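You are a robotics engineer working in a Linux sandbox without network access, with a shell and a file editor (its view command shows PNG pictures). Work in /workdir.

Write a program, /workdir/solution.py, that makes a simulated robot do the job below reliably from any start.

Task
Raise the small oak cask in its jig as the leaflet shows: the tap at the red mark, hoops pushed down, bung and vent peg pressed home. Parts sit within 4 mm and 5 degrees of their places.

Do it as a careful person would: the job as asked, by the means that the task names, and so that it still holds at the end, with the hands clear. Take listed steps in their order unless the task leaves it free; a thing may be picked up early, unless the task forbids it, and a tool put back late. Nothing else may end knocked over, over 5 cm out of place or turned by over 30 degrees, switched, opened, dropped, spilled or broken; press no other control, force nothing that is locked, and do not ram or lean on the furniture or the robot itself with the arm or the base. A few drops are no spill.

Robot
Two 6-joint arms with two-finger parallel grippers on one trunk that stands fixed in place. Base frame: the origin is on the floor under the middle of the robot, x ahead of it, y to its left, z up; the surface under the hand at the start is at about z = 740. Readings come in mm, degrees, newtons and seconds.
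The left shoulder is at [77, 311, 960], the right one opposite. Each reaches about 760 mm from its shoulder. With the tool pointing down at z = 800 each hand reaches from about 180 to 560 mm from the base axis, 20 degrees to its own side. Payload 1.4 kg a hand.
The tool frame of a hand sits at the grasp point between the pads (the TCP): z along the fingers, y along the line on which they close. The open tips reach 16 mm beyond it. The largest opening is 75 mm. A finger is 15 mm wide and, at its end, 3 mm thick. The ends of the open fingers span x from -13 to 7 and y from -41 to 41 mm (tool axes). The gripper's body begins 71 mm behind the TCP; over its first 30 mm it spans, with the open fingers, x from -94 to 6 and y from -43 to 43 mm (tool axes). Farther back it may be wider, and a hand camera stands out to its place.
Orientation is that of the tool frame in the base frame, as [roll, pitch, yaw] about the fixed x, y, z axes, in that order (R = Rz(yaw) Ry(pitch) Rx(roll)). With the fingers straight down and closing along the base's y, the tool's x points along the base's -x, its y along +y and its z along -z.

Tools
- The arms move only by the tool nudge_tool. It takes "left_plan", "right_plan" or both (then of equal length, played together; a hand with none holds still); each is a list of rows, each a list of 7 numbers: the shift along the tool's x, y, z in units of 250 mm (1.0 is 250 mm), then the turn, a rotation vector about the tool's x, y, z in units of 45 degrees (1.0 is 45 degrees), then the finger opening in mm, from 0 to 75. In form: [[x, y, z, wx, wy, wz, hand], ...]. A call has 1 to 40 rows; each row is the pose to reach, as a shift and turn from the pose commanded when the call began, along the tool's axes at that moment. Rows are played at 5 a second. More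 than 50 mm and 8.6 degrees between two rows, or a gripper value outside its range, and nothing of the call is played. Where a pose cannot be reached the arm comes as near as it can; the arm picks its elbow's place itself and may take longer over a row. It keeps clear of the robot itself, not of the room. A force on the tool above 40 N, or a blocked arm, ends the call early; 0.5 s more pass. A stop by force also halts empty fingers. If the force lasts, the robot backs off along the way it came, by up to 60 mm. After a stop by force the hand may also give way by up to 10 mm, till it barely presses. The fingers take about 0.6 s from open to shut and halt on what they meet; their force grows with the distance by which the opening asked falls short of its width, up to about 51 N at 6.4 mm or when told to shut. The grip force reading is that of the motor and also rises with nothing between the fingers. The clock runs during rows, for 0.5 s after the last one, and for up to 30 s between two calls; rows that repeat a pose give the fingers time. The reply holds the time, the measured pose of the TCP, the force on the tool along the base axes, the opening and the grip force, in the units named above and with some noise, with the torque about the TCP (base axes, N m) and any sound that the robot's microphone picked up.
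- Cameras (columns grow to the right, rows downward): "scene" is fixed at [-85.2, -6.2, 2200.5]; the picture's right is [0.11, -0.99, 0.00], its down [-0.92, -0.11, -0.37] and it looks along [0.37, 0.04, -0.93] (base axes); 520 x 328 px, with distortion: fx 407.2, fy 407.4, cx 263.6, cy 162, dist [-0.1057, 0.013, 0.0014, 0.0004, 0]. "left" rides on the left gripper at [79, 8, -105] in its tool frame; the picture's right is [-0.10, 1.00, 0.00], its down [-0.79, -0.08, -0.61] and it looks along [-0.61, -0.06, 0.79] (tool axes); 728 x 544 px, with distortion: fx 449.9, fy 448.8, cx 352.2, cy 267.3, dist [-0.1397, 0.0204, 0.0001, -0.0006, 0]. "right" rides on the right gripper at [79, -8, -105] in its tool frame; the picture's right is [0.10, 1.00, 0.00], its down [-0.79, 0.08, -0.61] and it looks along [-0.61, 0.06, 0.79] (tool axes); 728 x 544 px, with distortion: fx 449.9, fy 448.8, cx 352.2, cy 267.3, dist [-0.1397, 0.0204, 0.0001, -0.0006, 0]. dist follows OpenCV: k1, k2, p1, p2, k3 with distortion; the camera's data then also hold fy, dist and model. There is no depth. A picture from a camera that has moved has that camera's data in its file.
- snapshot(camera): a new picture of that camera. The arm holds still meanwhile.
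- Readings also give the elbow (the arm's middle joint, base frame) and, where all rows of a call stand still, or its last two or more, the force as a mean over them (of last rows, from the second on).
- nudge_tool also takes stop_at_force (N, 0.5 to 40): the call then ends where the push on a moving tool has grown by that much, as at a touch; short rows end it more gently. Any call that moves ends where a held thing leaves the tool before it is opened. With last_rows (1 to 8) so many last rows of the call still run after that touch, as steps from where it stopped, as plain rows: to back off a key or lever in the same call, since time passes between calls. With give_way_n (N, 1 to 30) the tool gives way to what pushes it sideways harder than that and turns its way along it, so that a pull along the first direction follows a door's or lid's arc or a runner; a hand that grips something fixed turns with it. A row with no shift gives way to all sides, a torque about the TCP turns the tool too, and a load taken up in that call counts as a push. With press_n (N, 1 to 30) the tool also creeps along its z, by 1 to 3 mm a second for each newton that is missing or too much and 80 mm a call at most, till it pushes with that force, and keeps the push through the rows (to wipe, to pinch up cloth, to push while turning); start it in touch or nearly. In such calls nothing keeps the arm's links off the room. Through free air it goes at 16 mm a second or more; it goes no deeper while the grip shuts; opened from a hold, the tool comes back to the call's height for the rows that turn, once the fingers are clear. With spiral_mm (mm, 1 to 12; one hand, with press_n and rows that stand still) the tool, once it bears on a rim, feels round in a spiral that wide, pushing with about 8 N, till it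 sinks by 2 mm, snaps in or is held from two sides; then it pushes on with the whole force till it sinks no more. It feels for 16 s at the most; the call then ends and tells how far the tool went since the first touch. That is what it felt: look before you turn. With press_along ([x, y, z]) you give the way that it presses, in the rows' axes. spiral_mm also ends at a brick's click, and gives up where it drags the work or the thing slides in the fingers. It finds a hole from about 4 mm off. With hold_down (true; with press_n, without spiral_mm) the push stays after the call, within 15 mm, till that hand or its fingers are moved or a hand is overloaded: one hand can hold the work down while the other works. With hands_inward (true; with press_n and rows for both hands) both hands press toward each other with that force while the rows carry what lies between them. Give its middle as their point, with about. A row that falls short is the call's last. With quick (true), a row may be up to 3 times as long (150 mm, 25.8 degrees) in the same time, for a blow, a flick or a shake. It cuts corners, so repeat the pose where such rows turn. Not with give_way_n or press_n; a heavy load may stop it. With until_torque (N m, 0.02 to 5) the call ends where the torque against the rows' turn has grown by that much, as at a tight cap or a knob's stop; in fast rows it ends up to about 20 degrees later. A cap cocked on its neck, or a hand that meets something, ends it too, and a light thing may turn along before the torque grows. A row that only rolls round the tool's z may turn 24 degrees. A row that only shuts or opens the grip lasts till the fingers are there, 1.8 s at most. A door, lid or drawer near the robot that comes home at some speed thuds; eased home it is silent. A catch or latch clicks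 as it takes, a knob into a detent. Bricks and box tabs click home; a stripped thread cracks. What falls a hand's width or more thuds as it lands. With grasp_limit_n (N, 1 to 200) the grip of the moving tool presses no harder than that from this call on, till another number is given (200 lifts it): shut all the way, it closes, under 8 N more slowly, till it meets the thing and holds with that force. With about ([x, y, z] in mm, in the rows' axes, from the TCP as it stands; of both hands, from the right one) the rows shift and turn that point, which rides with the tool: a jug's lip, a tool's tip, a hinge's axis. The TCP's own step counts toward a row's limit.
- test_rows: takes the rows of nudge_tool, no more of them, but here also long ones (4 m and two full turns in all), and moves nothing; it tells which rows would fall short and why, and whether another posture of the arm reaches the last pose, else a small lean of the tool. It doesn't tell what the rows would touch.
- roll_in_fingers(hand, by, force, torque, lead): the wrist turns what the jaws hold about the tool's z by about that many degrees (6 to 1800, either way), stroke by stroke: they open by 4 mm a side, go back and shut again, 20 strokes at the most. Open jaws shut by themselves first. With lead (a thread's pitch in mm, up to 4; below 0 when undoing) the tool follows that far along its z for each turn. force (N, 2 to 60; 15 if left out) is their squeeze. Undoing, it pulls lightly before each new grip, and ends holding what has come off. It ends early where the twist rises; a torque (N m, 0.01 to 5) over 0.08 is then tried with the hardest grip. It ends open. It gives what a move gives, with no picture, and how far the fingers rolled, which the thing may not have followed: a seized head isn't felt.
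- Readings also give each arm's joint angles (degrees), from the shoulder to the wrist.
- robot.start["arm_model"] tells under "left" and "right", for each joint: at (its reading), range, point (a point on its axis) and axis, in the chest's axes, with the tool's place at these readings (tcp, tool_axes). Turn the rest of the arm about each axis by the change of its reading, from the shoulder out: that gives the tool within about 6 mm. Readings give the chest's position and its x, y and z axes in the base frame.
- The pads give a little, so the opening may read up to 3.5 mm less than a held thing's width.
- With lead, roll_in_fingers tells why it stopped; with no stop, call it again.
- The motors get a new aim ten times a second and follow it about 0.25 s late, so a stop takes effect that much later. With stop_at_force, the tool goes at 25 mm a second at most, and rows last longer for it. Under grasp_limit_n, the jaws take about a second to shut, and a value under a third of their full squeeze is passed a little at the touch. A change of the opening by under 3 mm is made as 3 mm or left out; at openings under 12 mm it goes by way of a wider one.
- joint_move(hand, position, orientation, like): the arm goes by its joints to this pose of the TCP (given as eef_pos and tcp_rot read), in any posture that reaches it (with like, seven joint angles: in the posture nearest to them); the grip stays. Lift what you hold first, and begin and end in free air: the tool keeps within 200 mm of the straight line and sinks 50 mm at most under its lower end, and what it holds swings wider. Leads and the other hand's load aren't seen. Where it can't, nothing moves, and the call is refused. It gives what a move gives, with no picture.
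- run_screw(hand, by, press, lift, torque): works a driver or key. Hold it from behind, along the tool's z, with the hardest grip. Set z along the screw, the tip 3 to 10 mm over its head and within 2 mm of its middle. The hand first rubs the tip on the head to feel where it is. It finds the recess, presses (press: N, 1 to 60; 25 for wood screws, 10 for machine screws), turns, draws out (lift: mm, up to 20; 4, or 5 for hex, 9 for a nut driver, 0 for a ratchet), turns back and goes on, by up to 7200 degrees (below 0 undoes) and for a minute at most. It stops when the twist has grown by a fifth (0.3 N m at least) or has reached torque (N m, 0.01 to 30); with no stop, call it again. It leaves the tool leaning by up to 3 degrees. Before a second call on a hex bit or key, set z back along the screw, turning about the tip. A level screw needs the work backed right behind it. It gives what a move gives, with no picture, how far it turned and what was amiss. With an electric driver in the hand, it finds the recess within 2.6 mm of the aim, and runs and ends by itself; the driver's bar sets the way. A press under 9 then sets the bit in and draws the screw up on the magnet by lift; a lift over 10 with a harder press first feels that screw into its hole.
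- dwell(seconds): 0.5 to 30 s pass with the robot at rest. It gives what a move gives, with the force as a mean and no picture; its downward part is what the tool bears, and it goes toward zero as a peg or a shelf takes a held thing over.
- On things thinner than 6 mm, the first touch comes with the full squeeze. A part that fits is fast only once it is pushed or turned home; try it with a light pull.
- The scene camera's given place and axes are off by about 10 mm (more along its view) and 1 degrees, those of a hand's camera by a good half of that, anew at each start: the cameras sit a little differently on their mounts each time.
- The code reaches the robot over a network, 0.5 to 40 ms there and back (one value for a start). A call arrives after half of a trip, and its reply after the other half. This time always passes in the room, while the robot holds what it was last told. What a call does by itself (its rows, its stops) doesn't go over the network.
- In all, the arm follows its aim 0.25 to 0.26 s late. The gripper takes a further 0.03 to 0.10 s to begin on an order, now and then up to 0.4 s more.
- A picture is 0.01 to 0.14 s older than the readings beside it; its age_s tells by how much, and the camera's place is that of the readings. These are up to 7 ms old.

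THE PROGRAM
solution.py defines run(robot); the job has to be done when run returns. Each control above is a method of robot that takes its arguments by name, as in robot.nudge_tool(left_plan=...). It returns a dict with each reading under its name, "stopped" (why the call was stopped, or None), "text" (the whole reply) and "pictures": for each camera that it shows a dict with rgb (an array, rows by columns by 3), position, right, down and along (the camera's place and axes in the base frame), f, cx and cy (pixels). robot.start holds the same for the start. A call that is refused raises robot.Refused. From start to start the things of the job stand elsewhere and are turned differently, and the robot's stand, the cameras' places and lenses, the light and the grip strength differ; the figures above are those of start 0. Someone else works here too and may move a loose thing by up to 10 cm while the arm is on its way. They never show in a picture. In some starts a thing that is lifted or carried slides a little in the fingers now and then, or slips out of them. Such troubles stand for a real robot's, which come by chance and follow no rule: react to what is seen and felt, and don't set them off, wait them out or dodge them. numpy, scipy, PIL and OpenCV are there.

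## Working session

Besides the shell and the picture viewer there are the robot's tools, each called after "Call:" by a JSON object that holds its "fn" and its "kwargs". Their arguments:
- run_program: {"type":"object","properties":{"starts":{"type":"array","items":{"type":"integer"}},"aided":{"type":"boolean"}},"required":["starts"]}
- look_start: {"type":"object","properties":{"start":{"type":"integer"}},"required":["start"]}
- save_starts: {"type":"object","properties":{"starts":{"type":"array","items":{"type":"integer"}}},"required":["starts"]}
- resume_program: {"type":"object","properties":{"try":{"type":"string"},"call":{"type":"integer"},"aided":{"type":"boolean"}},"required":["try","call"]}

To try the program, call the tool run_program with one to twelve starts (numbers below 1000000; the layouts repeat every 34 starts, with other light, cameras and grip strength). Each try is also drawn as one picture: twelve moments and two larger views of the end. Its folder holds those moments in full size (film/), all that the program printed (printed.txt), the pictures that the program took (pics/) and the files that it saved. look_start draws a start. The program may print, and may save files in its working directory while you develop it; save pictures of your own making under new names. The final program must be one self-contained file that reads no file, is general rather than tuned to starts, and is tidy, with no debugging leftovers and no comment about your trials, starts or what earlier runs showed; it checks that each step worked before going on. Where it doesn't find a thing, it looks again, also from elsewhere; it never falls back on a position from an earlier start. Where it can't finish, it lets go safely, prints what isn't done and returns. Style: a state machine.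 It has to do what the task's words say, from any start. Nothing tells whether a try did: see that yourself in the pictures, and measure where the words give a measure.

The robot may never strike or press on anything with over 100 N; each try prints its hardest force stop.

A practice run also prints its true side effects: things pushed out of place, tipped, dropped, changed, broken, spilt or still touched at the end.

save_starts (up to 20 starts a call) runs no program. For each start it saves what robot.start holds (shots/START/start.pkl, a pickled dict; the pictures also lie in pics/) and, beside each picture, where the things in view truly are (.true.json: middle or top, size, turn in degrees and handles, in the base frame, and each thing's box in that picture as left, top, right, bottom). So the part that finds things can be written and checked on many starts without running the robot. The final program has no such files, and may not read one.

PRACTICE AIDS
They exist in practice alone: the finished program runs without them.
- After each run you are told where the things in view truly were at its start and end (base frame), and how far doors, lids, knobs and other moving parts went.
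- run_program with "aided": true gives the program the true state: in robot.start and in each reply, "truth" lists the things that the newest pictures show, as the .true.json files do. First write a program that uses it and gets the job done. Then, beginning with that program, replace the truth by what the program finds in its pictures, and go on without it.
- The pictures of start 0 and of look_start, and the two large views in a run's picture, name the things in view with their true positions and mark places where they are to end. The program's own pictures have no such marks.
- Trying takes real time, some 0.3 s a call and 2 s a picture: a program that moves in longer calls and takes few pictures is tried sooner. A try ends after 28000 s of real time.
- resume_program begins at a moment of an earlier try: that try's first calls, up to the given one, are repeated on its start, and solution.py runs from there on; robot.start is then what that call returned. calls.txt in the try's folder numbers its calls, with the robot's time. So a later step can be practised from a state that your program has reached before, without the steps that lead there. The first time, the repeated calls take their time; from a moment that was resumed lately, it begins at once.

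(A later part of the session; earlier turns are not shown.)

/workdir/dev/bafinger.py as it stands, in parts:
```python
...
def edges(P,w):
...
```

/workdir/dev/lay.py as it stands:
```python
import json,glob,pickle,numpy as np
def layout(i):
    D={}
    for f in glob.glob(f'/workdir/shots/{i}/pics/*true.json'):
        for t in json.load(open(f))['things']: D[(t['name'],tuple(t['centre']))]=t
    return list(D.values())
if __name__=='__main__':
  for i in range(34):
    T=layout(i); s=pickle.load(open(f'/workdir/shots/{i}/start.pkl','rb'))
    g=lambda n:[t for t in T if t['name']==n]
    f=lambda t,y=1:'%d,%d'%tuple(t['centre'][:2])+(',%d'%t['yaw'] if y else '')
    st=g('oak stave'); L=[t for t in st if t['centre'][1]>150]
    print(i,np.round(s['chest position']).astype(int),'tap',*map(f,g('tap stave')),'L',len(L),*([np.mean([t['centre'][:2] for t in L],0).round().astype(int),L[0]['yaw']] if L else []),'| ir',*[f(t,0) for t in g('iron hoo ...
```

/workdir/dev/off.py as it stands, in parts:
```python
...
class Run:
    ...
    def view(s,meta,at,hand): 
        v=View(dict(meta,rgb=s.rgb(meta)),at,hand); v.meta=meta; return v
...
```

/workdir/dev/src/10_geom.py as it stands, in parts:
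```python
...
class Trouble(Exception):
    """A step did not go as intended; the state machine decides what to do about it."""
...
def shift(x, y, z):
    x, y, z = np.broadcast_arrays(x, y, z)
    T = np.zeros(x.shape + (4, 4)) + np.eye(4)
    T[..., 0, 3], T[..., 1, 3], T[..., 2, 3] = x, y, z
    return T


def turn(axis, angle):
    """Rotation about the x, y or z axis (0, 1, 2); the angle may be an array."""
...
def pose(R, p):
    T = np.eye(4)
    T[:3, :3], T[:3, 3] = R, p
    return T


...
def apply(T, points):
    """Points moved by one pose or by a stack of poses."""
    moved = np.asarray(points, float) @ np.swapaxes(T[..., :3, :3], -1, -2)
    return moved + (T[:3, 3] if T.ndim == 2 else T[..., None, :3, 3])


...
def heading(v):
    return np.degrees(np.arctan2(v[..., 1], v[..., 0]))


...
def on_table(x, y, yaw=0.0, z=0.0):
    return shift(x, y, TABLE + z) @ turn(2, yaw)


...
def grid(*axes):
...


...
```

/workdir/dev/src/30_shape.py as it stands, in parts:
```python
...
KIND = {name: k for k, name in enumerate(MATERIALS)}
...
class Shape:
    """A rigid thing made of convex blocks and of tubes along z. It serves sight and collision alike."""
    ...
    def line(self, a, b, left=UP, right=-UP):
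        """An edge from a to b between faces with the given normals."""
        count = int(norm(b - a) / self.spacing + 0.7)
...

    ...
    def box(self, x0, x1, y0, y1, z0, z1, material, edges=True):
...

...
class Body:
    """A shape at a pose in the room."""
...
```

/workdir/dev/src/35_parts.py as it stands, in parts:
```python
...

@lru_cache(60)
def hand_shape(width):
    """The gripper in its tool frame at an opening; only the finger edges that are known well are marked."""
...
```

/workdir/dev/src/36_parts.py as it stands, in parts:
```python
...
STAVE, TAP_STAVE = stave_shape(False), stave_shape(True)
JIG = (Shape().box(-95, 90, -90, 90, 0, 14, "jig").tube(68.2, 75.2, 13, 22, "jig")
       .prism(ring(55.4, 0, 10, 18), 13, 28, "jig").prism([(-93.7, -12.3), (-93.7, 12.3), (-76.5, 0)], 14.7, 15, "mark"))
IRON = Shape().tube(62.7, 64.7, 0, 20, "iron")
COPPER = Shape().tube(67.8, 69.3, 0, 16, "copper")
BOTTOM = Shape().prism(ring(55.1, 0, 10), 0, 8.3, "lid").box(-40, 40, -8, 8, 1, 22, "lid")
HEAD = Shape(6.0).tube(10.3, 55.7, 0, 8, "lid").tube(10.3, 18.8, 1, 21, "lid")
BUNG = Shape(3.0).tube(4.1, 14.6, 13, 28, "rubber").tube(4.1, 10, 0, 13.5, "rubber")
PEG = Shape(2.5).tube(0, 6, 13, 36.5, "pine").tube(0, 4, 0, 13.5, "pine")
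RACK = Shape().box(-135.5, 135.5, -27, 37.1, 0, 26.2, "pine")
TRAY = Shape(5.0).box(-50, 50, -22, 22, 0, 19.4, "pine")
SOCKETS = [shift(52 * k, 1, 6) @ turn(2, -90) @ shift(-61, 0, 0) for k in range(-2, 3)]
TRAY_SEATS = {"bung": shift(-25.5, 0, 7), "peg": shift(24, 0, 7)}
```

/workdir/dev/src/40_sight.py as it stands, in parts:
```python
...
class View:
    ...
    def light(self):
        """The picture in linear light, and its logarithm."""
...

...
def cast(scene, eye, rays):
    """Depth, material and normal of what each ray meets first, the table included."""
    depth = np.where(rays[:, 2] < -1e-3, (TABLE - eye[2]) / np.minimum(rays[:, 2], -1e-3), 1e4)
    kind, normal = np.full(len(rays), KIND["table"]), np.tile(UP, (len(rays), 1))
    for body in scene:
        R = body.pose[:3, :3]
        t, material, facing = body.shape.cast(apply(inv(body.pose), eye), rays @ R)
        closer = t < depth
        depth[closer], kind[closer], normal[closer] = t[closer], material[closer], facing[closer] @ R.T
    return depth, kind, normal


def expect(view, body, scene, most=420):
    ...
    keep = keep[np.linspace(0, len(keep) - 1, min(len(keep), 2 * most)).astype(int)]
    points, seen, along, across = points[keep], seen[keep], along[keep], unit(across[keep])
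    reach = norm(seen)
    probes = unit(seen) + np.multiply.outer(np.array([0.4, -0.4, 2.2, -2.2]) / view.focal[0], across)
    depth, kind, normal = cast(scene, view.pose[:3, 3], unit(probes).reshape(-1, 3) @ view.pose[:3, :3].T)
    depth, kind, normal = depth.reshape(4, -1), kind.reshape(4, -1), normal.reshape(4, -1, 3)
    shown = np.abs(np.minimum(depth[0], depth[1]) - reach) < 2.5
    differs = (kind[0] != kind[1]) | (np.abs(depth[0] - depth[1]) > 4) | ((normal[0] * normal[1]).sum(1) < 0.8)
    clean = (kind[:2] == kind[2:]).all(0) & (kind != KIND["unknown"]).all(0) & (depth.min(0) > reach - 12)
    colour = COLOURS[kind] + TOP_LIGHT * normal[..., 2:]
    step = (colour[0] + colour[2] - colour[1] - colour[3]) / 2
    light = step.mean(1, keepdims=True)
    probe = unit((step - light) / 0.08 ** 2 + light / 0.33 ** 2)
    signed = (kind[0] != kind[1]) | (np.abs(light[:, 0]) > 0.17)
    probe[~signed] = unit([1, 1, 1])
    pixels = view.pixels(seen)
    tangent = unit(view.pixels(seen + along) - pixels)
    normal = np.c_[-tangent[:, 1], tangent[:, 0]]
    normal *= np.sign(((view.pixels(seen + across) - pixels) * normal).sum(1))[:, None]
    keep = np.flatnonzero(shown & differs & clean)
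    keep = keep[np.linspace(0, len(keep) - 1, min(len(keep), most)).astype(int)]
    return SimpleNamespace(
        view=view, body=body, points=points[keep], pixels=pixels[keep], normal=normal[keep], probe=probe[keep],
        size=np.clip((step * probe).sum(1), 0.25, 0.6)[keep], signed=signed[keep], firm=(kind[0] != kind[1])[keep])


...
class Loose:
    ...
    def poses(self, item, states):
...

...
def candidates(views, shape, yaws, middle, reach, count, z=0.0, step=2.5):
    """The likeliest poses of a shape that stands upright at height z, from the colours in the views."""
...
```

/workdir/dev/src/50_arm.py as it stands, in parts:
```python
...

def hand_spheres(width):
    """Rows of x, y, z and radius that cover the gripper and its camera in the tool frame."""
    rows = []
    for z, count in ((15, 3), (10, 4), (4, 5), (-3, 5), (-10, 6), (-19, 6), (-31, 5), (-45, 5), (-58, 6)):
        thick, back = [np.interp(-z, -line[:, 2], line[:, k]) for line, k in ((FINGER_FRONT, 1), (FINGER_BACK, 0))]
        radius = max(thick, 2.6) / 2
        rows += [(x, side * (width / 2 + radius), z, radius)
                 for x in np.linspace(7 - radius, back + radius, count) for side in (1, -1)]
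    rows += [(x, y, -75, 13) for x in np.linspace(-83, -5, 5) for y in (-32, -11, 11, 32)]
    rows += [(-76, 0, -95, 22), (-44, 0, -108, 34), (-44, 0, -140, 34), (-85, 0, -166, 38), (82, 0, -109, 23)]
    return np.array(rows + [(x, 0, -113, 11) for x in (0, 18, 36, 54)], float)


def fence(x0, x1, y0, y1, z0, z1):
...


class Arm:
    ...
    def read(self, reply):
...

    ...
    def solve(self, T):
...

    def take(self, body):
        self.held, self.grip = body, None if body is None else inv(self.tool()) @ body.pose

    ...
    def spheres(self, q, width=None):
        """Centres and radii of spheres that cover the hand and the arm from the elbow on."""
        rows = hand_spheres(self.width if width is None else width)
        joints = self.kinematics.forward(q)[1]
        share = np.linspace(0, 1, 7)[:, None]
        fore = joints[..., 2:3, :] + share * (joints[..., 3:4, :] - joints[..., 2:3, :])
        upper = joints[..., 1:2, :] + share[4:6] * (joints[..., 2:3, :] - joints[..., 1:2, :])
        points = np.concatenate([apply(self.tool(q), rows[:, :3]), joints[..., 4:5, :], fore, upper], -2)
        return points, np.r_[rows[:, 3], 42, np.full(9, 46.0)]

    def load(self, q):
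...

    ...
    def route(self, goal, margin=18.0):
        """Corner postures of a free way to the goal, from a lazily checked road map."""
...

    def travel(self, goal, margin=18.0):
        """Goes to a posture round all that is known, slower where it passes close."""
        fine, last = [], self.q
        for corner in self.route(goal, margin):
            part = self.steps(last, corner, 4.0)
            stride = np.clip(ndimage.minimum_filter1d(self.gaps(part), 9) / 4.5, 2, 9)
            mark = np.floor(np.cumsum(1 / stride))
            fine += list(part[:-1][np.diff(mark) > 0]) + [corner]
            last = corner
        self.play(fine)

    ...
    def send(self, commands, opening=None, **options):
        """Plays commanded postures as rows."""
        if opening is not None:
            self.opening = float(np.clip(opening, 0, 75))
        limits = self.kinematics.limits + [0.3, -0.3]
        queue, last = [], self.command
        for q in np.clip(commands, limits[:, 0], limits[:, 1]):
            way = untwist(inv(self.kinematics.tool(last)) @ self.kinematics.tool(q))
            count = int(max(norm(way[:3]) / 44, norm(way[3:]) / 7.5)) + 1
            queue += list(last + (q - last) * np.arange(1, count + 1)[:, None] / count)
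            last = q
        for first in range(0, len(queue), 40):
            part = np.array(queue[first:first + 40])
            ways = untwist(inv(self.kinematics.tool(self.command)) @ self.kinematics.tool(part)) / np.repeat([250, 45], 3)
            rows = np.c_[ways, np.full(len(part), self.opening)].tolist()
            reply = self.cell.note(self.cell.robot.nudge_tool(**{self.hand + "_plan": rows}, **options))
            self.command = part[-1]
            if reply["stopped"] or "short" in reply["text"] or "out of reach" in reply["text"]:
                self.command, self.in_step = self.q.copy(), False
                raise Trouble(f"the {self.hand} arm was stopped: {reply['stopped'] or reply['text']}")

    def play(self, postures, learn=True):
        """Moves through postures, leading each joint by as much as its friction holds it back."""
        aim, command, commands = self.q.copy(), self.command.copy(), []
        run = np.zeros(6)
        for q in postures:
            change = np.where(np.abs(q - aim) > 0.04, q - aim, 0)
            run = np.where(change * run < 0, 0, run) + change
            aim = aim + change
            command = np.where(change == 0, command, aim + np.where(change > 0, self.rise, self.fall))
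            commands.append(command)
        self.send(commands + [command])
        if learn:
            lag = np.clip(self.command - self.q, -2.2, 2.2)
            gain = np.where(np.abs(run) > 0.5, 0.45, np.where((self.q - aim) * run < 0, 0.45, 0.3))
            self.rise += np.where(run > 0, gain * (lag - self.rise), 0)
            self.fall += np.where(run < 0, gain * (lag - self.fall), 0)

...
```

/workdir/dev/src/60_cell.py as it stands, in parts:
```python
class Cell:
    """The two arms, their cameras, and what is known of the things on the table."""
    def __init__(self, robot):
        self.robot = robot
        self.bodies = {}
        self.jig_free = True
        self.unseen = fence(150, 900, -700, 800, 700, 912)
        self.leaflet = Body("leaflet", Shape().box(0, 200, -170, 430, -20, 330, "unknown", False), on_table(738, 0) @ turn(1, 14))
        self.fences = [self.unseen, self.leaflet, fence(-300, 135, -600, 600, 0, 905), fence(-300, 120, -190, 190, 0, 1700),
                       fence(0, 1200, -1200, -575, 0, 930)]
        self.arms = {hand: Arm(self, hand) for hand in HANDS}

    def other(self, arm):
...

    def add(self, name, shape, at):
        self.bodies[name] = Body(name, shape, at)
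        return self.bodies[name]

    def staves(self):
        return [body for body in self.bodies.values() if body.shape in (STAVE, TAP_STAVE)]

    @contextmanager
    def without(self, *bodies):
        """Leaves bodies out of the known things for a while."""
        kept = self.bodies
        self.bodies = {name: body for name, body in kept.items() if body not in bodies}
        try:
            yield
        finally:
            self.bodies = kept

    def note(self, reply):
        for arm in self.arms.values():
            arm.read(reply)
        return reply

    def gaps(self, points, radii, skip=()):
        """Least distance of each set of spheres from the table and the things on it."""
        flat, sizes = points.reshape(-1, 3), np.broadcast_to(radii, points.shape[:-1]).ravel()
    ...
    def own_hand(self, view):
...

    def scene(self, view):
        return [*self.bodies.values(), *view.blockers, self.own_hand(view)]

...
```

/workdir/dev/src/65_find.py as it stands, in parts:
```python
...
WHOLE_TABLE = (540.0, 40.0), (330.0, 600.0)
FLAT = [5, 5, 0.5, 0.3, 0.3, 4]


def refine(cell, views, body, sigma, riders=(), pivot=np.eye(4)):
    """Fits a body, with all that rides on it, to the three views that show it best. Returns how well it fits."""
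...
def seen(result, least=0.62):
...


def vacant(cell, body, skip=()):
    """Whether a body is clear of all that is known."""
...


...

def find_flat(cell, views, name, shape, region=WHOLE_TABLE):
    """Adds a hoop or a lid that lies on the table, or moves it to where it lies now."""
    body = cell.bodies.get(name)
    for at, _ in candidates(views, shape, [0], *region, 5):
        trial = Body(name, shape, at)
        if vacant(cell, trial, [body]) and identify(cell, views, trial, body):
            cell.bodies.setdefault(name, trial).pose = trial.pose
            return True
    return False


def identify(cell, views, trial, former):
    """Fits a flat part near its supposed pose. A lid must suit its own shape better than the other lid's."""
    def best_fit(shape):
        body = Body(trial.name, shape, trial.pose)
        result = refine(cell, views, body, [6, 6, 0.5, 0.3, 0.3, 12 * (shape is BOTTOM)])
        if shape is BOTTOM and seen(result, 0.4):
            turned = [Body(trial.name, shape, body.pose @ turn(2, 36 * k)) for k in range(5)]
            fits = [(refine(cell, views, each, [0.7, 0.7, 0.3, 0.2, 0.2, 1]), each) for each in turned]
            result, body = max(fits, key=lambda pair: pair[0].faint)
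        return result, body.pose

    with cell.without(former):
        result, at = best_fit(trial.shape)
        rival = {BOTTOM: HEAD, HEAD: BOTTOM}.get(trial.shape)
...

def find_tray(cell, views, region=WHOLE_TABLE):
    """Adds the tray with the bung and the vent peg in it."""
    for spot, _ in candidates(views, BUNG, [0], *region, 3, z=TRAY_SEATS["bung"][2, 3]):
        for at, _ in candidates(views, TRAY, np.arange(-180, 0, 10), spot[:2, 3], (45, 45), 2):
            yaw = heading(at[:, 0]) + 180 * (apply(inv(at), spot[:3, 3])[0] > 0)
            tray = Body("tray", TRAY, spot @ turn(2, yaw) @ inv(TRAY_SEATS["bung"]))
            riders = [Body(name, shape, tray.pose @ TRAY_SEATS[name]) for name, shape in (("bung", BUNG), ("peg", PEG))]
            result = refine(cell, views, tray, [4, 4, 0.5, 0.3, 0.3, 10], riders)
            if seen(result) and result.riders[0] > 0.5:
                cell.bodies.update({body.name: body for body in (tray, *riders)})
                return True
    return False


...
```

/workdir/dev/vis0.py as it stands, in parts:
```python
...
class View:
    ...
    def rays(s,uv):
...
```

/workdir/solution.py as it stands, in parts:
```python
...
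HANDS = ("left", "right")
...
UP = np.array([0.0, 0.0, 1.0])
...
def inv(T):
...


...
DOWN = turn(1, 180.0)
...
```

View /workdir/pics/a.png

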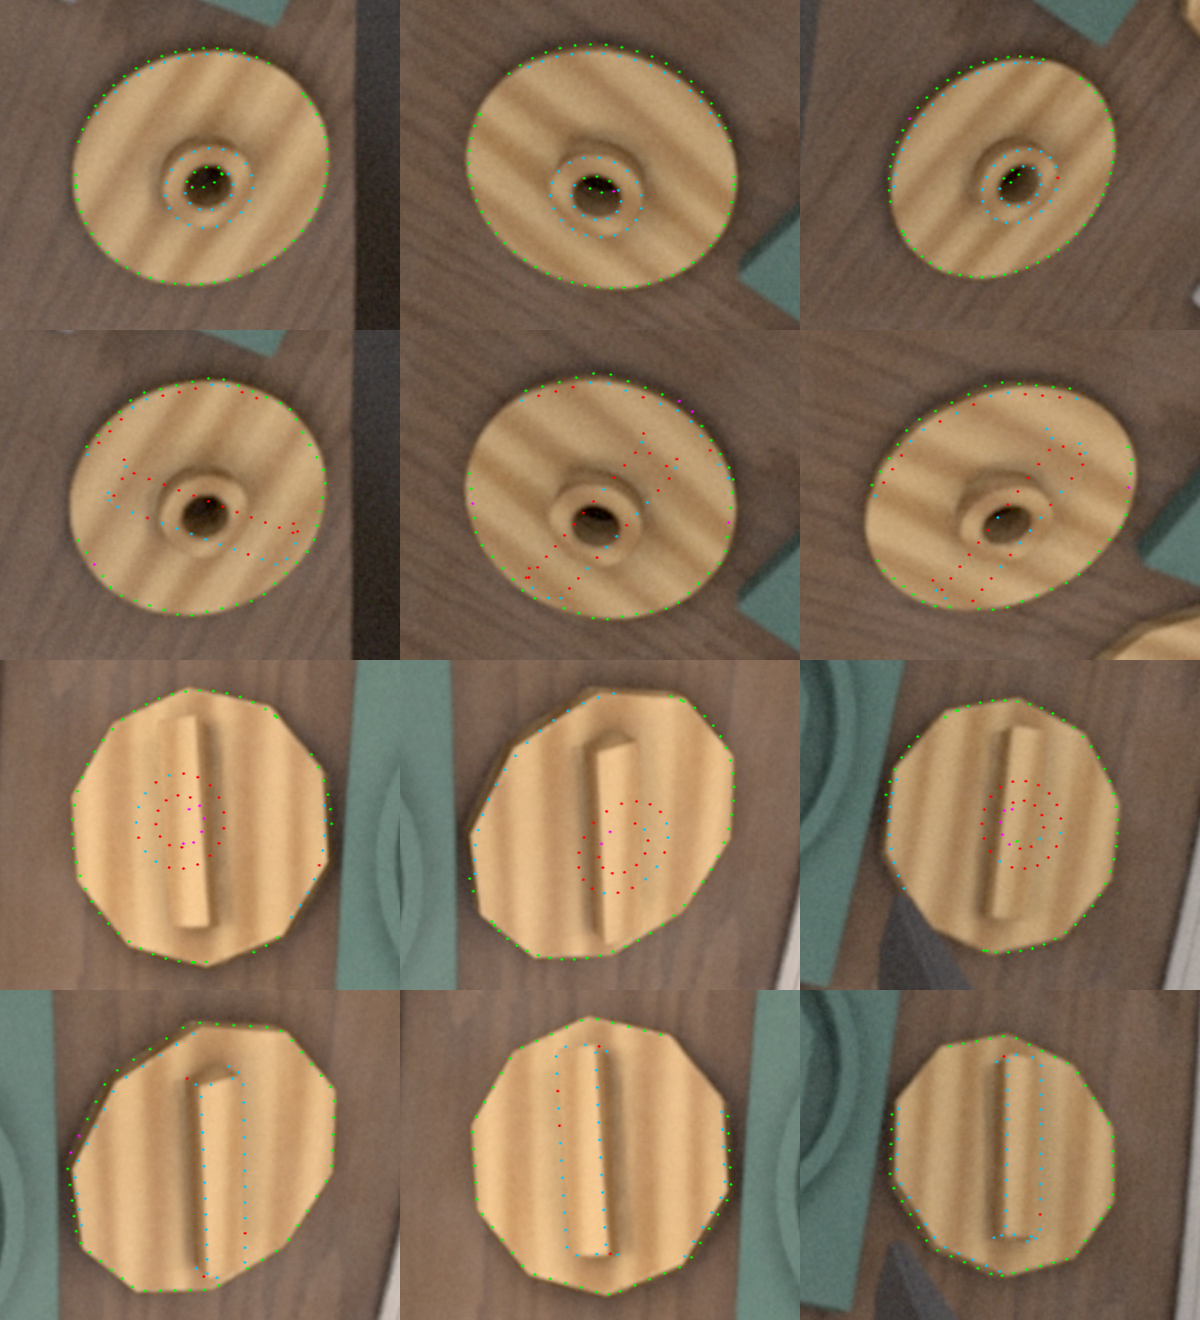

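```bash
cd /workdir/dev; python - <<'E'
p='src/65_find.py'; s=open(p).read()
a=s.index('def find_flat('); b=s.index('def find_tray(')
s=s[:a]+'''def find_flat(cell, views, name, shape, region=WHOLE_TABLE):
    """Adds a hoop or a lid that lies on the table, or moves it to where it lies now."""
    with cell.without(cell.bodies.get(name)):
        for at, _ in candidates(views, shape, [0], *region, 6):
            trial = Body(name, shape, at)
            if vacant(cell, trial) and identify(cell, views, trial):
                break
        else:
            return False
    cell.bodies.setdefault(name, trial).pose = trial.pose
    return True


def identify(cell, views, body):
    """Fits a flat part near its supposed pose. The two lids differ only in their inner edges."""
    result = refine(cell, views, body, [6, 6, 0.5, 0.3, 0.3, 12 * (body.shape is BOTTOM)])
    if body.shape is BOTTOM and seen(result):
        turned = [Body(body.name, BOTTOM, body.pose @ turn(2, 36 * k)) for k in range(5)]
        fits = [(refine(cell, views, each, [0.7, 0.7, 0.3, 0.2, 0.2, 1]), each.pose) for each in turned]
        result, body.pose = max(fits, key=lambda pair: pair[0].faint)
    return seen(result) and (result.faint > 0.62 or body.shape not in (BOTTOM, HEAD))


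'''+s[b:]
s=s.replace("FLAT = [5, 5, 0.5, 0.3, 0.3, 4]\n","")
open(p,'w').write(s)

p='src/40_sight.py'; s=open(p).read()
s=s.replace('''    kind, normal = np.full(len(rays), KIND["table"]), np.tile(UP, (len(rays), 1))
''','''    beyond = (np.abs(eye[:2] + rays[:, :2] * depth[:, None] - [510, 80]) > [370, 580]).any(1)
    kind, normal = np.where(beyond, KIND["unknown"], KIND["table"]), np.tile(UP, (len(rays), 1))
''')
s=s.replace('''    clean = (kind[:2] == kind[2:]).all(0) & (kind != KIND["unknown"]).all(0) & (depth.min(0) > reach - 12)
''','''    vague = kind == KIND["unknown"]
    clean = (kind[:2] == kind[2:]).all(0) & (depth > reach + np.where(vague, 25, -12)).all(0)
''')
s=s.replace('''    signed = (kind[0] != kind[1]) | (np.abs(light[:, 0]) > 0.17)
''','''    signed = ((kind[0] != kind[1]) | (np.abs(light[:, 0]) > 0.17)) & ~vague.any(0)
''')
s=s.replace("size=np.clip((step * probe).sum(1), 0.25, 0.6)[keep]","size=np.clip((step * probe).sum(1) * signed, 0.25, 0.6)[keep]")
open(p,'w').write(s)

p='src/60_cell.py'; s=open(p).read()
s=s.replace("return [*self.bodies.values(), *view.blockers, self.own_hand(view)]","return [*self.bodies.values(), *view.blockers, self.own_hand(view), self.leaflet]")
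s=s.replace("        self.fences = [self.unseen, self.leaflet, fence(","        self.fences = [self.unseen, self.leaflet, fence(")
open(p,'w').write(s)

p='src/50_arm.py'; s=open(p).read()
s=s.replace('''            if reply["stopped"] or "short" in reply["text"] or "out of reach" in reply["text"]:
                self.command, self.in_step = self.q.copy(), False
                raise Trouble(f"the {self.hand} arm was stopped: {reply['stopped'] or reply['text']}")
''','''            if reply["stopped"]:
                self.command, self.in_step = self.q.copy(), False
                raise Trouble(f"the {self.hand} arm was stopped: {reply['stopped']}")
''')
s=s.replace('''        if learn:
            lag''','''        if learn and not self.in_step:
            moved = np.abs(run) > 1.5
            self.command = np.where(moved, self.q + np.where(run > 0, self.rise, self.fall), self.command)
            self.in_step = moved.sum() > 3
        elif learn:
            lag''')
s=s.replace('''        fine, last = [], self.q
        for corner in self.route(goal, margin):''','''        fine, last = [], self.q
        if opening is not None:
            self.opening = opening
        for corner in self.route(goal, margin):''').replace("def travel(self, goal, margin=18.0):","def travel(self, goal, margin=18.0, opening=None):")
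s=s.replace("        rows = hand_spheres(self.width if width is None else width)\n","        rows = hand_spheres(round(max(self.width, self.opening) if width is None else width, 1))\n")
s=s.replace("def hand_spheres(width):","@lru_cache(60)\ndef hand_spheres(width):")
s=s.replace('''    rows += [(x, y, -75, 13) for x in np.linspace(-83, -5, 5) for y in (-32, -11, 11, 32)]
    rows += [(-76, 0, -95, 22), (-44, 0, -108, 34), (-44, 0, -140, 34), (-85, 0, -166, 38), (82, 0, -109, 23)]
    return np.array(rows + [(x, 0, -113, 11) for x in (0, 18, 36, 54)], float)''','''    rows += [(x, y, -75, 16) for x in np.linspace(-83, -5, 5) for y in (-32, -11, 11, 32)]
    rows += [(-76, 0, -95, 26), (-44, 0, -108, 38), (-44, 0, -140, 38), (-85, 0, -166, 42), (82, 0, -109, 27)]
    return np.array(rows + [(x, 0, -113, 15) for x in (0, 18, 36, 54)], float)''')
open(p,'w').write(s)
E
cat > src/70_grasp.py <<'E'


# ---------------------------------------------------------------- choosing grasps

class Pinch:
    """The ways to pinch a part: at spots on its top whose y is the closing line, leaning about that line."""

    def __init__(self, spots, width, depth, opening, lift, extra=0.0):
        self.width, self.depth, self.opening, self.lift = width, depth, opening, lift
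        flip, lean = grid([0, 180], np.arange(-20, 71, 5))
        ahead = 3.5 * np.clip(lean / 30, -1, 1)
        tools = (shift(0, 0, (5.1 - np.abs(ahead)) * np.abs(np.sin(np.radians(lean))) - depth)
                 @ turn(2, flip) @ DOWN @ turn(1, -lean) @ shift(-1.2 - ahead, 0, -15.8))
        self.poses = (spots.reshape(-1, 1, 4, 4) @ tools).reshape(-1, 4, 4)
        self.cost = np.resize((lean / 35) ** 2, len(self.poses)) + extra


AROUND = turn(2, np.arange(0, 360, 10))
PINCHES = {
    IRON: Pinch(AROUND @ shift(0, 63.7, 20), 2, 10, 24, 30),
    COPPER: Pinch(AROUND @ shift(0, 68.5, 16), 2, 9, 24, 30),
    BOTTOM: Pinch(shift(0, 0, 22), 16, 10.5, 38, 30),
    HEAD: Pinch(AROUND[:18] @ shift(0, 0, 21), 37.5, 10, 58, 30),
    BUNG: Pinch(AROUND[:18] @ shift(0, 0, 28), 29, 10, 46, 30),
    PEG: Pinch(AROUND[:18] @ shift(0, 0, 36.5), 12, 13, 30, 30),
}
BY_FACES = Pinch(shift(57.7, 0, 150) @ turn(2, 90), 9.3, 18, 30, 34)
BY_SIDES = Pinch(shift(59.3, 0, 150), 38, 16, 54, 34, 1.0)


def raised(T, height):
    return shift(0, 0, height) @ T


def rate(arm, tools, width, lift, skip=(), least=1.5):
    """What each tool pose costs an arm, coming from above: more near limits and things, endless where it can't."""
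    q, room = arm.calibration.solve(np.stack([tools, raised(tools, lift)]))
    room, gap = room.min(0), np.full(tools.shape[:-2], -1.0)
    able = room > 3.5
    if able.any():
        with arm.unbiased():
            gap[able] = arm.gaps(q[:, able], width, (*skip, arm.cell.other(arm)), loaded=False).min(0)
    return np.where(gap > least, 7 / np.maximum(room, 1) + 2 / np.maximum(gap, 0.5), np.inf)


def plan_move(cell, body, pinch, targets, hands=HANDS, release=8):
    """The cheapest arm, grasp and target for moving a body; None if there is none."""
    best = None
    for arm in (cell.arms[hand] for hand in hands):
        taking = rate(arm, body.pose @ pinch.poses, pinch.opening, pinch.lift + 15) + pinch.cost
        for grasp in np.argsort(taking)[:40]:
            if taking[grasp] < (best.cost if best else np.inf):
                costs = taking[grasp] + rate(arm, targets @ pinch.poses[grasp], pinch.width + release, pinch.lift, [body], 0.3)
                if costs.min() < (best.cost if best else np.inf):
                    best = SimpleNamespace(arm=arm, body=body, pinch=pinch, grasp=pinch.poses[grasp],
                                           target=targets[costs.argmin()], cost=costs.min())
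    return best
E
python - <<'E'
p='/workdir/dev/src/50_arm.py'; s=open(p).read()
s=s.replace('''    def take(self, body):''','''    @contextmanager
    def unbiased(self):
        """Sets aside the correction that holds only near the present posture."""
        kept, self.local = self.local, np.eye(4)
        try:
            yield
        finally:
            self.local = kept

    def take(self, body):''')
open(p,'w').write(s)
E
cat > world.py <<'E'
from core import *
from lay import layout
JIGS=pickle.load(open('/workdir/dev/jigs.pkl','rb'))
def world(i):
    T=layout(i); cell=Cell(SimpleNamespace(start=pickle.load(open(f'/workdir/shots/{i}/start.pkl','rb'))))
    g=lambda n:[t for t in T if t['name']==n]
    j=JIGS[i][:2] if i not in (3,12) else (485,85)
    cell.add('jig',JIG,on_table(*j)); cell.fences.remove(cell.unseen)
    for k,t in enumerate(sorted(g('iron hoop'),key=lambda t:t['centre'][1])): cell.add('iron %d'%(k+1),IRON,on_table(*t['centre'][:2]))
    for n,m,s in (('copper','copper hoop',COPPER),('bottom','cask bottom',BOTTOM),('head','cask head',HEAD)):
        t=g(m)[0]; cell.add(n,s,on_table(*t['centre'][:2],t['yaw']))
    t=g('rubber bung')[0]; tr=cell.add('tray',TRAY,on_table(*t['centre'][:2],t['yaw']+90,7)@inv(TRAY_SEATS['bung']))
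    cell.add('bung',BUNG,tr.pose@TRAY_SEATS['bung']); cell.add('peg',PEG,tr.pose@TRAY_SEATS['peg'])
    L=[t for t in g('oak stave') if t['centre'][1]>150]; R=[t for t in g('oak stave') if t['centre'][1]<150]
    for n,S in (('rack 1',R),('rack 2',L)):
        yaw=S[0]['yaw']; c=np.mean([t['centre'][:2] for t in S],0)
        at=on_table(*c,yaw)@shift(-26*(5-len(S)),-1,0); cell.add(n,RACK,at)
        for k in range(5): cell.add(f'{n} stave {k}',TAP_STAVE if (n,k)==('rack 1',0) else STAVE,at@SOCKETS[k])
    cell.leaflet.pose=on_table(max(740,j[0]+250),0)@turn(1,12); cell.leaflet.shape=Shape().box(0,200,j[1]-230,j[1]+200,-20,330,'unknown',False)
    for a in cell.arms.values(): a.q=np.array([18.0*(1 if a.hand=='left' else -1),-22,118,50,0,0])
    return cell
def lean(G): return np.degrees(np.arctan2(-G[2,0]*-1,-G[2,2]))
if __name__=='__main__':
  for i in range(34):
    cell=world(i); J=cell.bodies['jig'].pose; B=cell.bodies; out=[]; t=time.time()
    def go(n,targets):
        m=plan_move(cell,B[n],PINCHES[B[n].shape],targets)
        out.append('%s:%s'%(n,'--' if m is None else '%s%d(%.1f)'%(m.arm.hand[0],lean(m.grasp).round(),m.cost))); B[n].pose=targets[0]
    go('iron 1',J@shift(0,0,14)@AROUND); go('bottom',J@shift(0,0,28)@turn(2,[90,-90]))
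    for k,s in enumerate(cell.staves()): s.pose=J@shift(0,0,14)@turn(2,36*k)
    go('copper',J@shift(0,0,162)@AROUND); B['copper'].pose=J@shift(0,0,104)
    go('iron 2',J@shift(0,0,160)@AROUND); B['iron 2'].pose=J@shift(0,0,144)
    go('head',J@shift(0,0,155)@AROUND); go('bung',J@shift(0,0,163)@AROUND); go('peg',J@shift(0,0,178)@AROUND)
    print(i,' '.join(out),round(time.time()-t,1))
E
python world.py
```

```text
0 iron 1:l-15(2.0) bottom:-- copper:r-40(2.5) iron 2:l-25(1.5) head:l-40(2.6) bung:-- peg:-- 1.0
1 iron 1:l-10(1.9) bottom:-- copper:r-35(2.2) iron 2:l-45(2.6) head:r-40(2.8) bung:-- peg:-- 0.9
2 iron 1:l-15(2.0) bottom:-- copper:-- iron 2:l-20(1.5) head:r-45(3.0) bung:-- peg:-- 0.8
3 iron 1:l5(2.0) bottom:-- copper:-- iron 2:l-30(1.7) head:r-35(2.5) bung:r-35(2.4) peg:r-40(2.3) 0.9
4 iron 1:l-30(2.5) bottom:-- copper:-- iron 2:l-15(1.5) head:l-40(2.5) bung:-- peg:-- 0.9
5 iron 1:l5(2.1) bottom:-- copper:r-25(1.9) iron 2:l-30(1.8) head:r-30(2.3) bung:-- peg:-- 1.0
6 iron 1:l-30(2.5) bottom:-- copper:r-50(4.0) iron 2:l-30(1.8) head:r-45(3.1) bung:-- peg:-- 0.7
7 iron 1:l-10(1.9) bottom:-- copper:r-30(2.1) iron 2:l-40(2.3) head:r-35(2.5) bung:-- peg:-- 1.1
8 iron 1:l-35(2.8) bottom:-- copper:r-50(3.9) iron 2:-- head:r-50(3.8) bung:-- peg:-- 0.5
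9 iron 1:l-15(2.0) bottom:l-50(3.6) copper:r-40(2.5) iron 2:l-30(1.7) head:r-40(2.7) bung:-- peg:r-40(2.4) 0.8
10 iron 1:l-15(2.0) bottom:-- copper:r-40(2.6) iron 2:l15(1.7) head:l-45(2.9) bung:-- peg:-- 1.0
11 iron 1:l5(2.1) bottom:-- copper:r-30(2.0) iron 2:l-50(3.2) head:r-35(2.4) bung:-- peg:-- 0.9
12 iron 1:l-15(2.0) bottom:-- copper:r-30(2.0) iron 2:l-15(1.3) head:r-35(2.5) bung:-- peg:-- 0.9
13 iron 1:l-15(2.1) bottom:-- copper:-- iron 2:l-20(1.4) head:r-35(2.5) bung:-- peg:-- 1.0
14 iron 1:l5(2.1) bottom:-- copper:-- iron 2:l-40(2.3) head:r-40(2.6) bung:-- peg:-- 0.9
15 iron 1:l-30(2.6) bottom:-- copper:r-45(2.9) iron 2:l-35(2.0) head:r-40(2.7) bung:-- peg:-- 0.8
16 iron 1:l-15(2.1) bottom:-- copper:-- iron 2:l-50(3.2) head:r-40(2.9) bung:-- peg:-- 0.8
17 iron 1:l-15(2.1) bottom:-- copper:r-50(3.9) iron 2:l-45(2.6) head:l-40(2.5) bung:-- peg:-- 0.7
18 iron 1:l-15(2.0) bottom:-- copper:r-40(2.6) iron 2:l-20(1.8) head:r-40(2.9) bung:-- peg:-- 0.7
19 iron 1:l5(2.3) bottom:-- copper:r-40(2.5) iron 2:l-20(1.5) head:r-40(2.7) bung:-- peg:-- 0.9
20 iron 1:l-35(2.7) bottom:-- copper:r-35(2.4) iron 2:l-40(2.6) head:r-40(2.8) bung:-- peg:r-40(3.6) 0.7
21 iron 1:l10(2.2) bottom:-- copper:-- iron 2:l-40(2.3) head:l-45(3.1) bung:-- peg:-- 0.7
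22 iron 1:l5(2.1) bottom:-- copper:r-35(2.2) iron 2:l-40(2.3) head:r-35(2.4) bung:-- peg:-- 1.0
23 iron 1:l-15(2.0) bottom:-- copper:r-45(3.1) iron 2:l-40(2.3) head:r-50(3.4) bung:-- peg:-- 0.7
24 iron 1:l5(2.1) bottom:-- copper:r-30(2.0) iron 2:l-40(2.3) head:r-35(2.5) bung:-- peg:-- 1.0
25 iron 1:l-15(2.1) bottom:-- copper:-- iron 2:l5(1.6) head:r-40(2.6) bung:-- peg:-- 0.8
26 iron 1:l5(2.1) bottom:-- copper:-- iron 2:l-30(1.8) head:l-35(2.3) bung:-- peg:-- 1.0
27 iron 1:l-25(2.3) bottom:-- copper:r-45(3.5) iron 2:l-35(2.0) head:r-50(3.4) bung:-- peg:-- 0.7
28 iron 1:l-15(2.0) bottom:-- copper:r-35(3.3) iron 2:l-40(2.2) head:r-45(3.0) bung:-- peg:-- 0.9
29 iron 1:l-15(2.1) bottom:-- copper:r-30(2.5) iron 2:l-35(2.1) head:r-40(2.6) bung:-- peg:-- 0.9
30 iron 1:l-10(1.9) bottom:-- copper:-- iron 2:l-30(1.7) head:r-45(3.1) bung:-- peg:-- 0.9
31 iron 1:l5(2.1) bottom:-- copper:r-35(2.3) iron 2:l-30(1.7) head:-- bung:-- peg:-- 0.9
32 iron 1:l5(2.1) bottom:-- copper:r-35(2.2) iron 2:l-35(2.0) head:r-35(2.5) bung:-- peg:-- 1.0
33 iron 1:l-15(2.1) bottom:-- copper:-- iron 2:l-35(2.1) head:r-40(2.8) bung:-- peg:-- 0.9
```

```bash
cd /workdir/dev; cat > /tmp/b.py <<'E'
import sys; sys.path.insert(0,'/workdir/dev')
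from world import *
leans=np.arange(-20,71,5)
for i in range(34):
    cell=world(i); J=cell.bodies['jig'].pose; B=cell.bodies; B['iron 1'].pose=J@shift(0,0,14); b=B['bottom']; out=[]
    for arm in cell.arms.values():
        P=PINCHES[BOTTOM]; c=np.min([rate(arm,J@shift(0,0,28)@turn(2,s)@P.poses,24,30,[b],.3).reshape(2,-1) for s in(90,-90)],(0,1)); ok=leans[np.isfinite(c)]
        txt='%s place %s'%(arm.hand[0],(ok.min(),ok.max()) if len(ok) else '-')
        best=None
        for d in (0,10,-10,20,-20,30,-30,40,-40,50,-50,60,-60,70,-70):
            Q=Pinch(shift([-22,0,22],0,22)@turn(2,d),16,10.5,70,30); c=rate(arm,b.pose@Q.poses,70,30).reshape(-1,len(leans)).min(0)
            if np.isfinite(c).any(): best=(d,leans[np.isfinite(c)].tolist()); break
        # fingertip touch
        az,ln,ro=grid(np.arange(-40,41,10),np.arange(20,71,5),np.arange(-120,121,15)); t=[]
        for p in ([0,0,22],[30,0,22],[-30,0,22],[0,40,8.3],[0,-40,8.3]):
            w=apply(b.pose,p); T=shift(*w+[0,0,3])@turn(2,heading(w-arm.kinematics.base)+az)@DOWN@turn(1,-ln)@turn(2,ro)@shift(-1.2,0,-15.8)
            c=rate(arm,T,0,20,[b]); t.append(int(np.isfinite(c).sum()))
        out.append((txt+' pick %s touch %s'%(best,t)).replace('np.int64','').ljust(80))
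    print(i,b.pose[:2,3].round().astype(int),*out)
E
python /tmp/b.py
```

```text
0 [641  84] l place ((-20), (60)) pick (10, [50]) touch [626, 523, 748, 290, 0]              r place ((40), (60)) pick (-60, [50]) touch [168, 256, 104, 12, 0]              
1 [657  61] l place ((-20), (50)) pick (0, [50]) touch [511, 417, 597, 260, 510]             r place ((30), (60)) pick None touch [196, 257, 145, 19, 294]                   
2 [705 111] l place ((-20), (60)) pick (40, [50]) touch [312, 252, 383, 93, 378]             r place ((45), (60)) pick None touch [0, 0, 0, 0, 0]                            
3 [654  70] l place ((-20), (60)) pick (20, [50]) touch [550, 481, 656, 277, 577]            r place ((30), (60)) pick (-50, [50]) touch [182, 259, 108, 34, 225]            
4 [711  91] l place ((-20), (60)) pick None touch [289, 245, 338, 92, 287]                   r place ((55), (60)) pick None touch [0, 0, 0, 0, 0]                            
5 [655 110] l place ((-20), (60)) pick (20, [50]) touch [713, 619, 790, 370, 730]            r place ((25), (60)) pick None touch [70, 131, 20, 0, 78]                       
6 [687  49] l place ((-20), (60)) pick None touch [250, 194, 319, 65, 272]                   r place ((50), (60)) pick None touch [47, 119, 0, 0, 101]                       
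7 [639  74] l place ((-15), (5)) pick (30, [50]) touch [655, 639, 669, 349, 665]             r place ((25), (60)) pick (-20, [50]) touch [232, 362, 114, 68, 238]            
8 [742  24] l place ((55), (60)) pick None touch [5, 1, 34, 0, 38]                           r place - pick None touch [0, 9, 0, 0, 22]                                      
9 [640  76] l place ((-20), (60)) pick (0, [50]) touch [615, 470, 749, 308, 0]               r place ((35), (60)) pick (-60, [50]) touch [156, 180, 125, 6, 0]               
10 [637  83] l place ((-20), (40)) pick (10, [50]) touch [654, 616, 700, 348, 663]            r place ((35), (60)) pick (-50, [50]) touch [221, 309, 129, 25, 278]            
11 [653  78] l place ((-20), (60)) pick (30, [45, 50]) touch [604, 517, 690, 293, 638]        r place ((25), (55)) pick None touch [124, 200, 63, 1, 158]                     
12 [634  43] l place ((-20), (60)) pick (20, [45]) touch [578, 501, 659, 274, 592]            r place ((30), (60)) pick (-50, [45]) touch [316, 429, 222, 85, 383]            
13 [638  22] l place ((-20), (60)) pick (30, [45]) touch [533, 494, 574, 235, 538]            r place ((30), (60)) pick (-30, [45, 50]) touch [421, 554, 289, 128, 479]       
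14 [646  72] l place ((-20), (60)) pick (50, [35, 40, 45, 50]) touch [579, 471, 662, 211, 0]  r place ((40), (60)) pick None touch [153, 257, 76, 10, 0]                      
15 [687  94] l place ((-20), (60)) pick (20, [50]) touch [379, 255, 511, 129, 388]            r place ((45), (60)) pick None touch [1, 23, 0, 0, 6]                           
16 [649  58] l place ((-15), (15)) pick (30, [45]) touch [538, 493, 566, 253, 569]            r place ((40), (60)) pick (-40, [50]) touch [208, 315, 122, 21, 296]            
17 [695 138] l place ((-20), (60)) pick (60, [45]) touch [398, 376, 428, 148, 461]            r place ((60), (60)) pick None touch [0, 0, 0, 0, 0]                            
18 [701  63] l place ((-20), (60)) pick None touch [224, 160, 300, 44, 261]                   r place ((45), (60)) pick None touch [18, 65, 0, 0, 32]                         
19 [656 133] l place ((-20), (60)) pick (30, [45, 50]) touch [706, 649, 743, 375, 724]        r place ((35), (60)) pick None touch [32, 105, 0, 0, 31]                        
20 [691  66] l place ((-20), (60)) pick (50, [50]) touch [278, 230, 319, 68, 346]             r place ((40), (60)) pick None touch [34, 98, 0, 0, 46]                         
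21 [704  79] l place ((-20), (60)) pick None touch [295, 277, 283, 67, 313]                   r place - pick None touch [0, 19, 0, 0, 3]                                      
22 [640 120] l place ((-20), (60)) pick (30, [45, 50]) touch [801, 741, 826, 453, 792]        r place ((25), (55)) pick None touch [71, 147, 11, 0, 82]                       
23 [686  88] l place ((-20), (60)) pick (20, [50]) touch [343, 247, 464, 123, 357]            r place ((50), (60)) pick None touch [0, 19, 0, 0, 43]                          
24 [655  82] l place ((-15), (50)) pick (30, [50]) touch [594, 557, 622, 311, 608]            r place ((25), (60)) pick (-50, [50]) touch [140, 235, 71, 7, 166]              
25 [657  30] l place ((-20), (60)) pick (40, [45]) touch [382, 303, 461, 143, 409]            r place ((35), (60)) pick (-40, [50]) touch [226, 308, 135, 32, 265]            
26 [635 125] l place ((-20), (60)) pick (20, [50]) touch [770, 728, 812, 435, 752]            r place ((35), (60)) pick None touch [100, 191, 32, 0, 88]                      
27 [694  46] l place ((-20), (60)) pick None touch [259, 250, 273, 54, 283]                   r place ((55), (60)) pick None touch [60, 141, 0, 0, 128]                       
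28 [644 140] l place ((-20), (60)) pick (20, [45, 50]) touch [738, 653, 780, 385, 573]        r place ((45), (60)) pick None touch [20, 78, 0, 0, 14]                         
29 [635  77] l place ((-20), (50)) pick (10, [45, 50]) touch [626, 542, 709, 304, 0]          r place ((35), (60)) pick (-40, [50]) touch [216, 320, 133, 34, 0]              
30 [645 100] l place ((-20), (60)) pick (20, [45, 50]) touch [625, 531, 690, 300, 21]         r place ((45), (60)) pick None touch [72, 138, 28, 0, 0]                        
31 [636  59] l place ((-20), (55)) pick (10, [45, 50]) touch [563, 431, 680, 270, 0]          r place ((35), (50)) pick (-50, [50]) touch [205, 251, 136, 11, 0]              
32 [649  46] l place ((-20), (60)) pick (40, [50]) touch [539, 507, 569, 248, 568]            r place ((30), (60)) pick (-30, [45, 50]) touch [276, 422, 156, 75, 284]        
33 [638  59] l place ((-20), (60)) pick (0, [45]) touch [586, 515, 705, 301, 490]             r place ((40), (60)) pick (-50, [50]) touch [299, 359, 225, 46, 275]            
```

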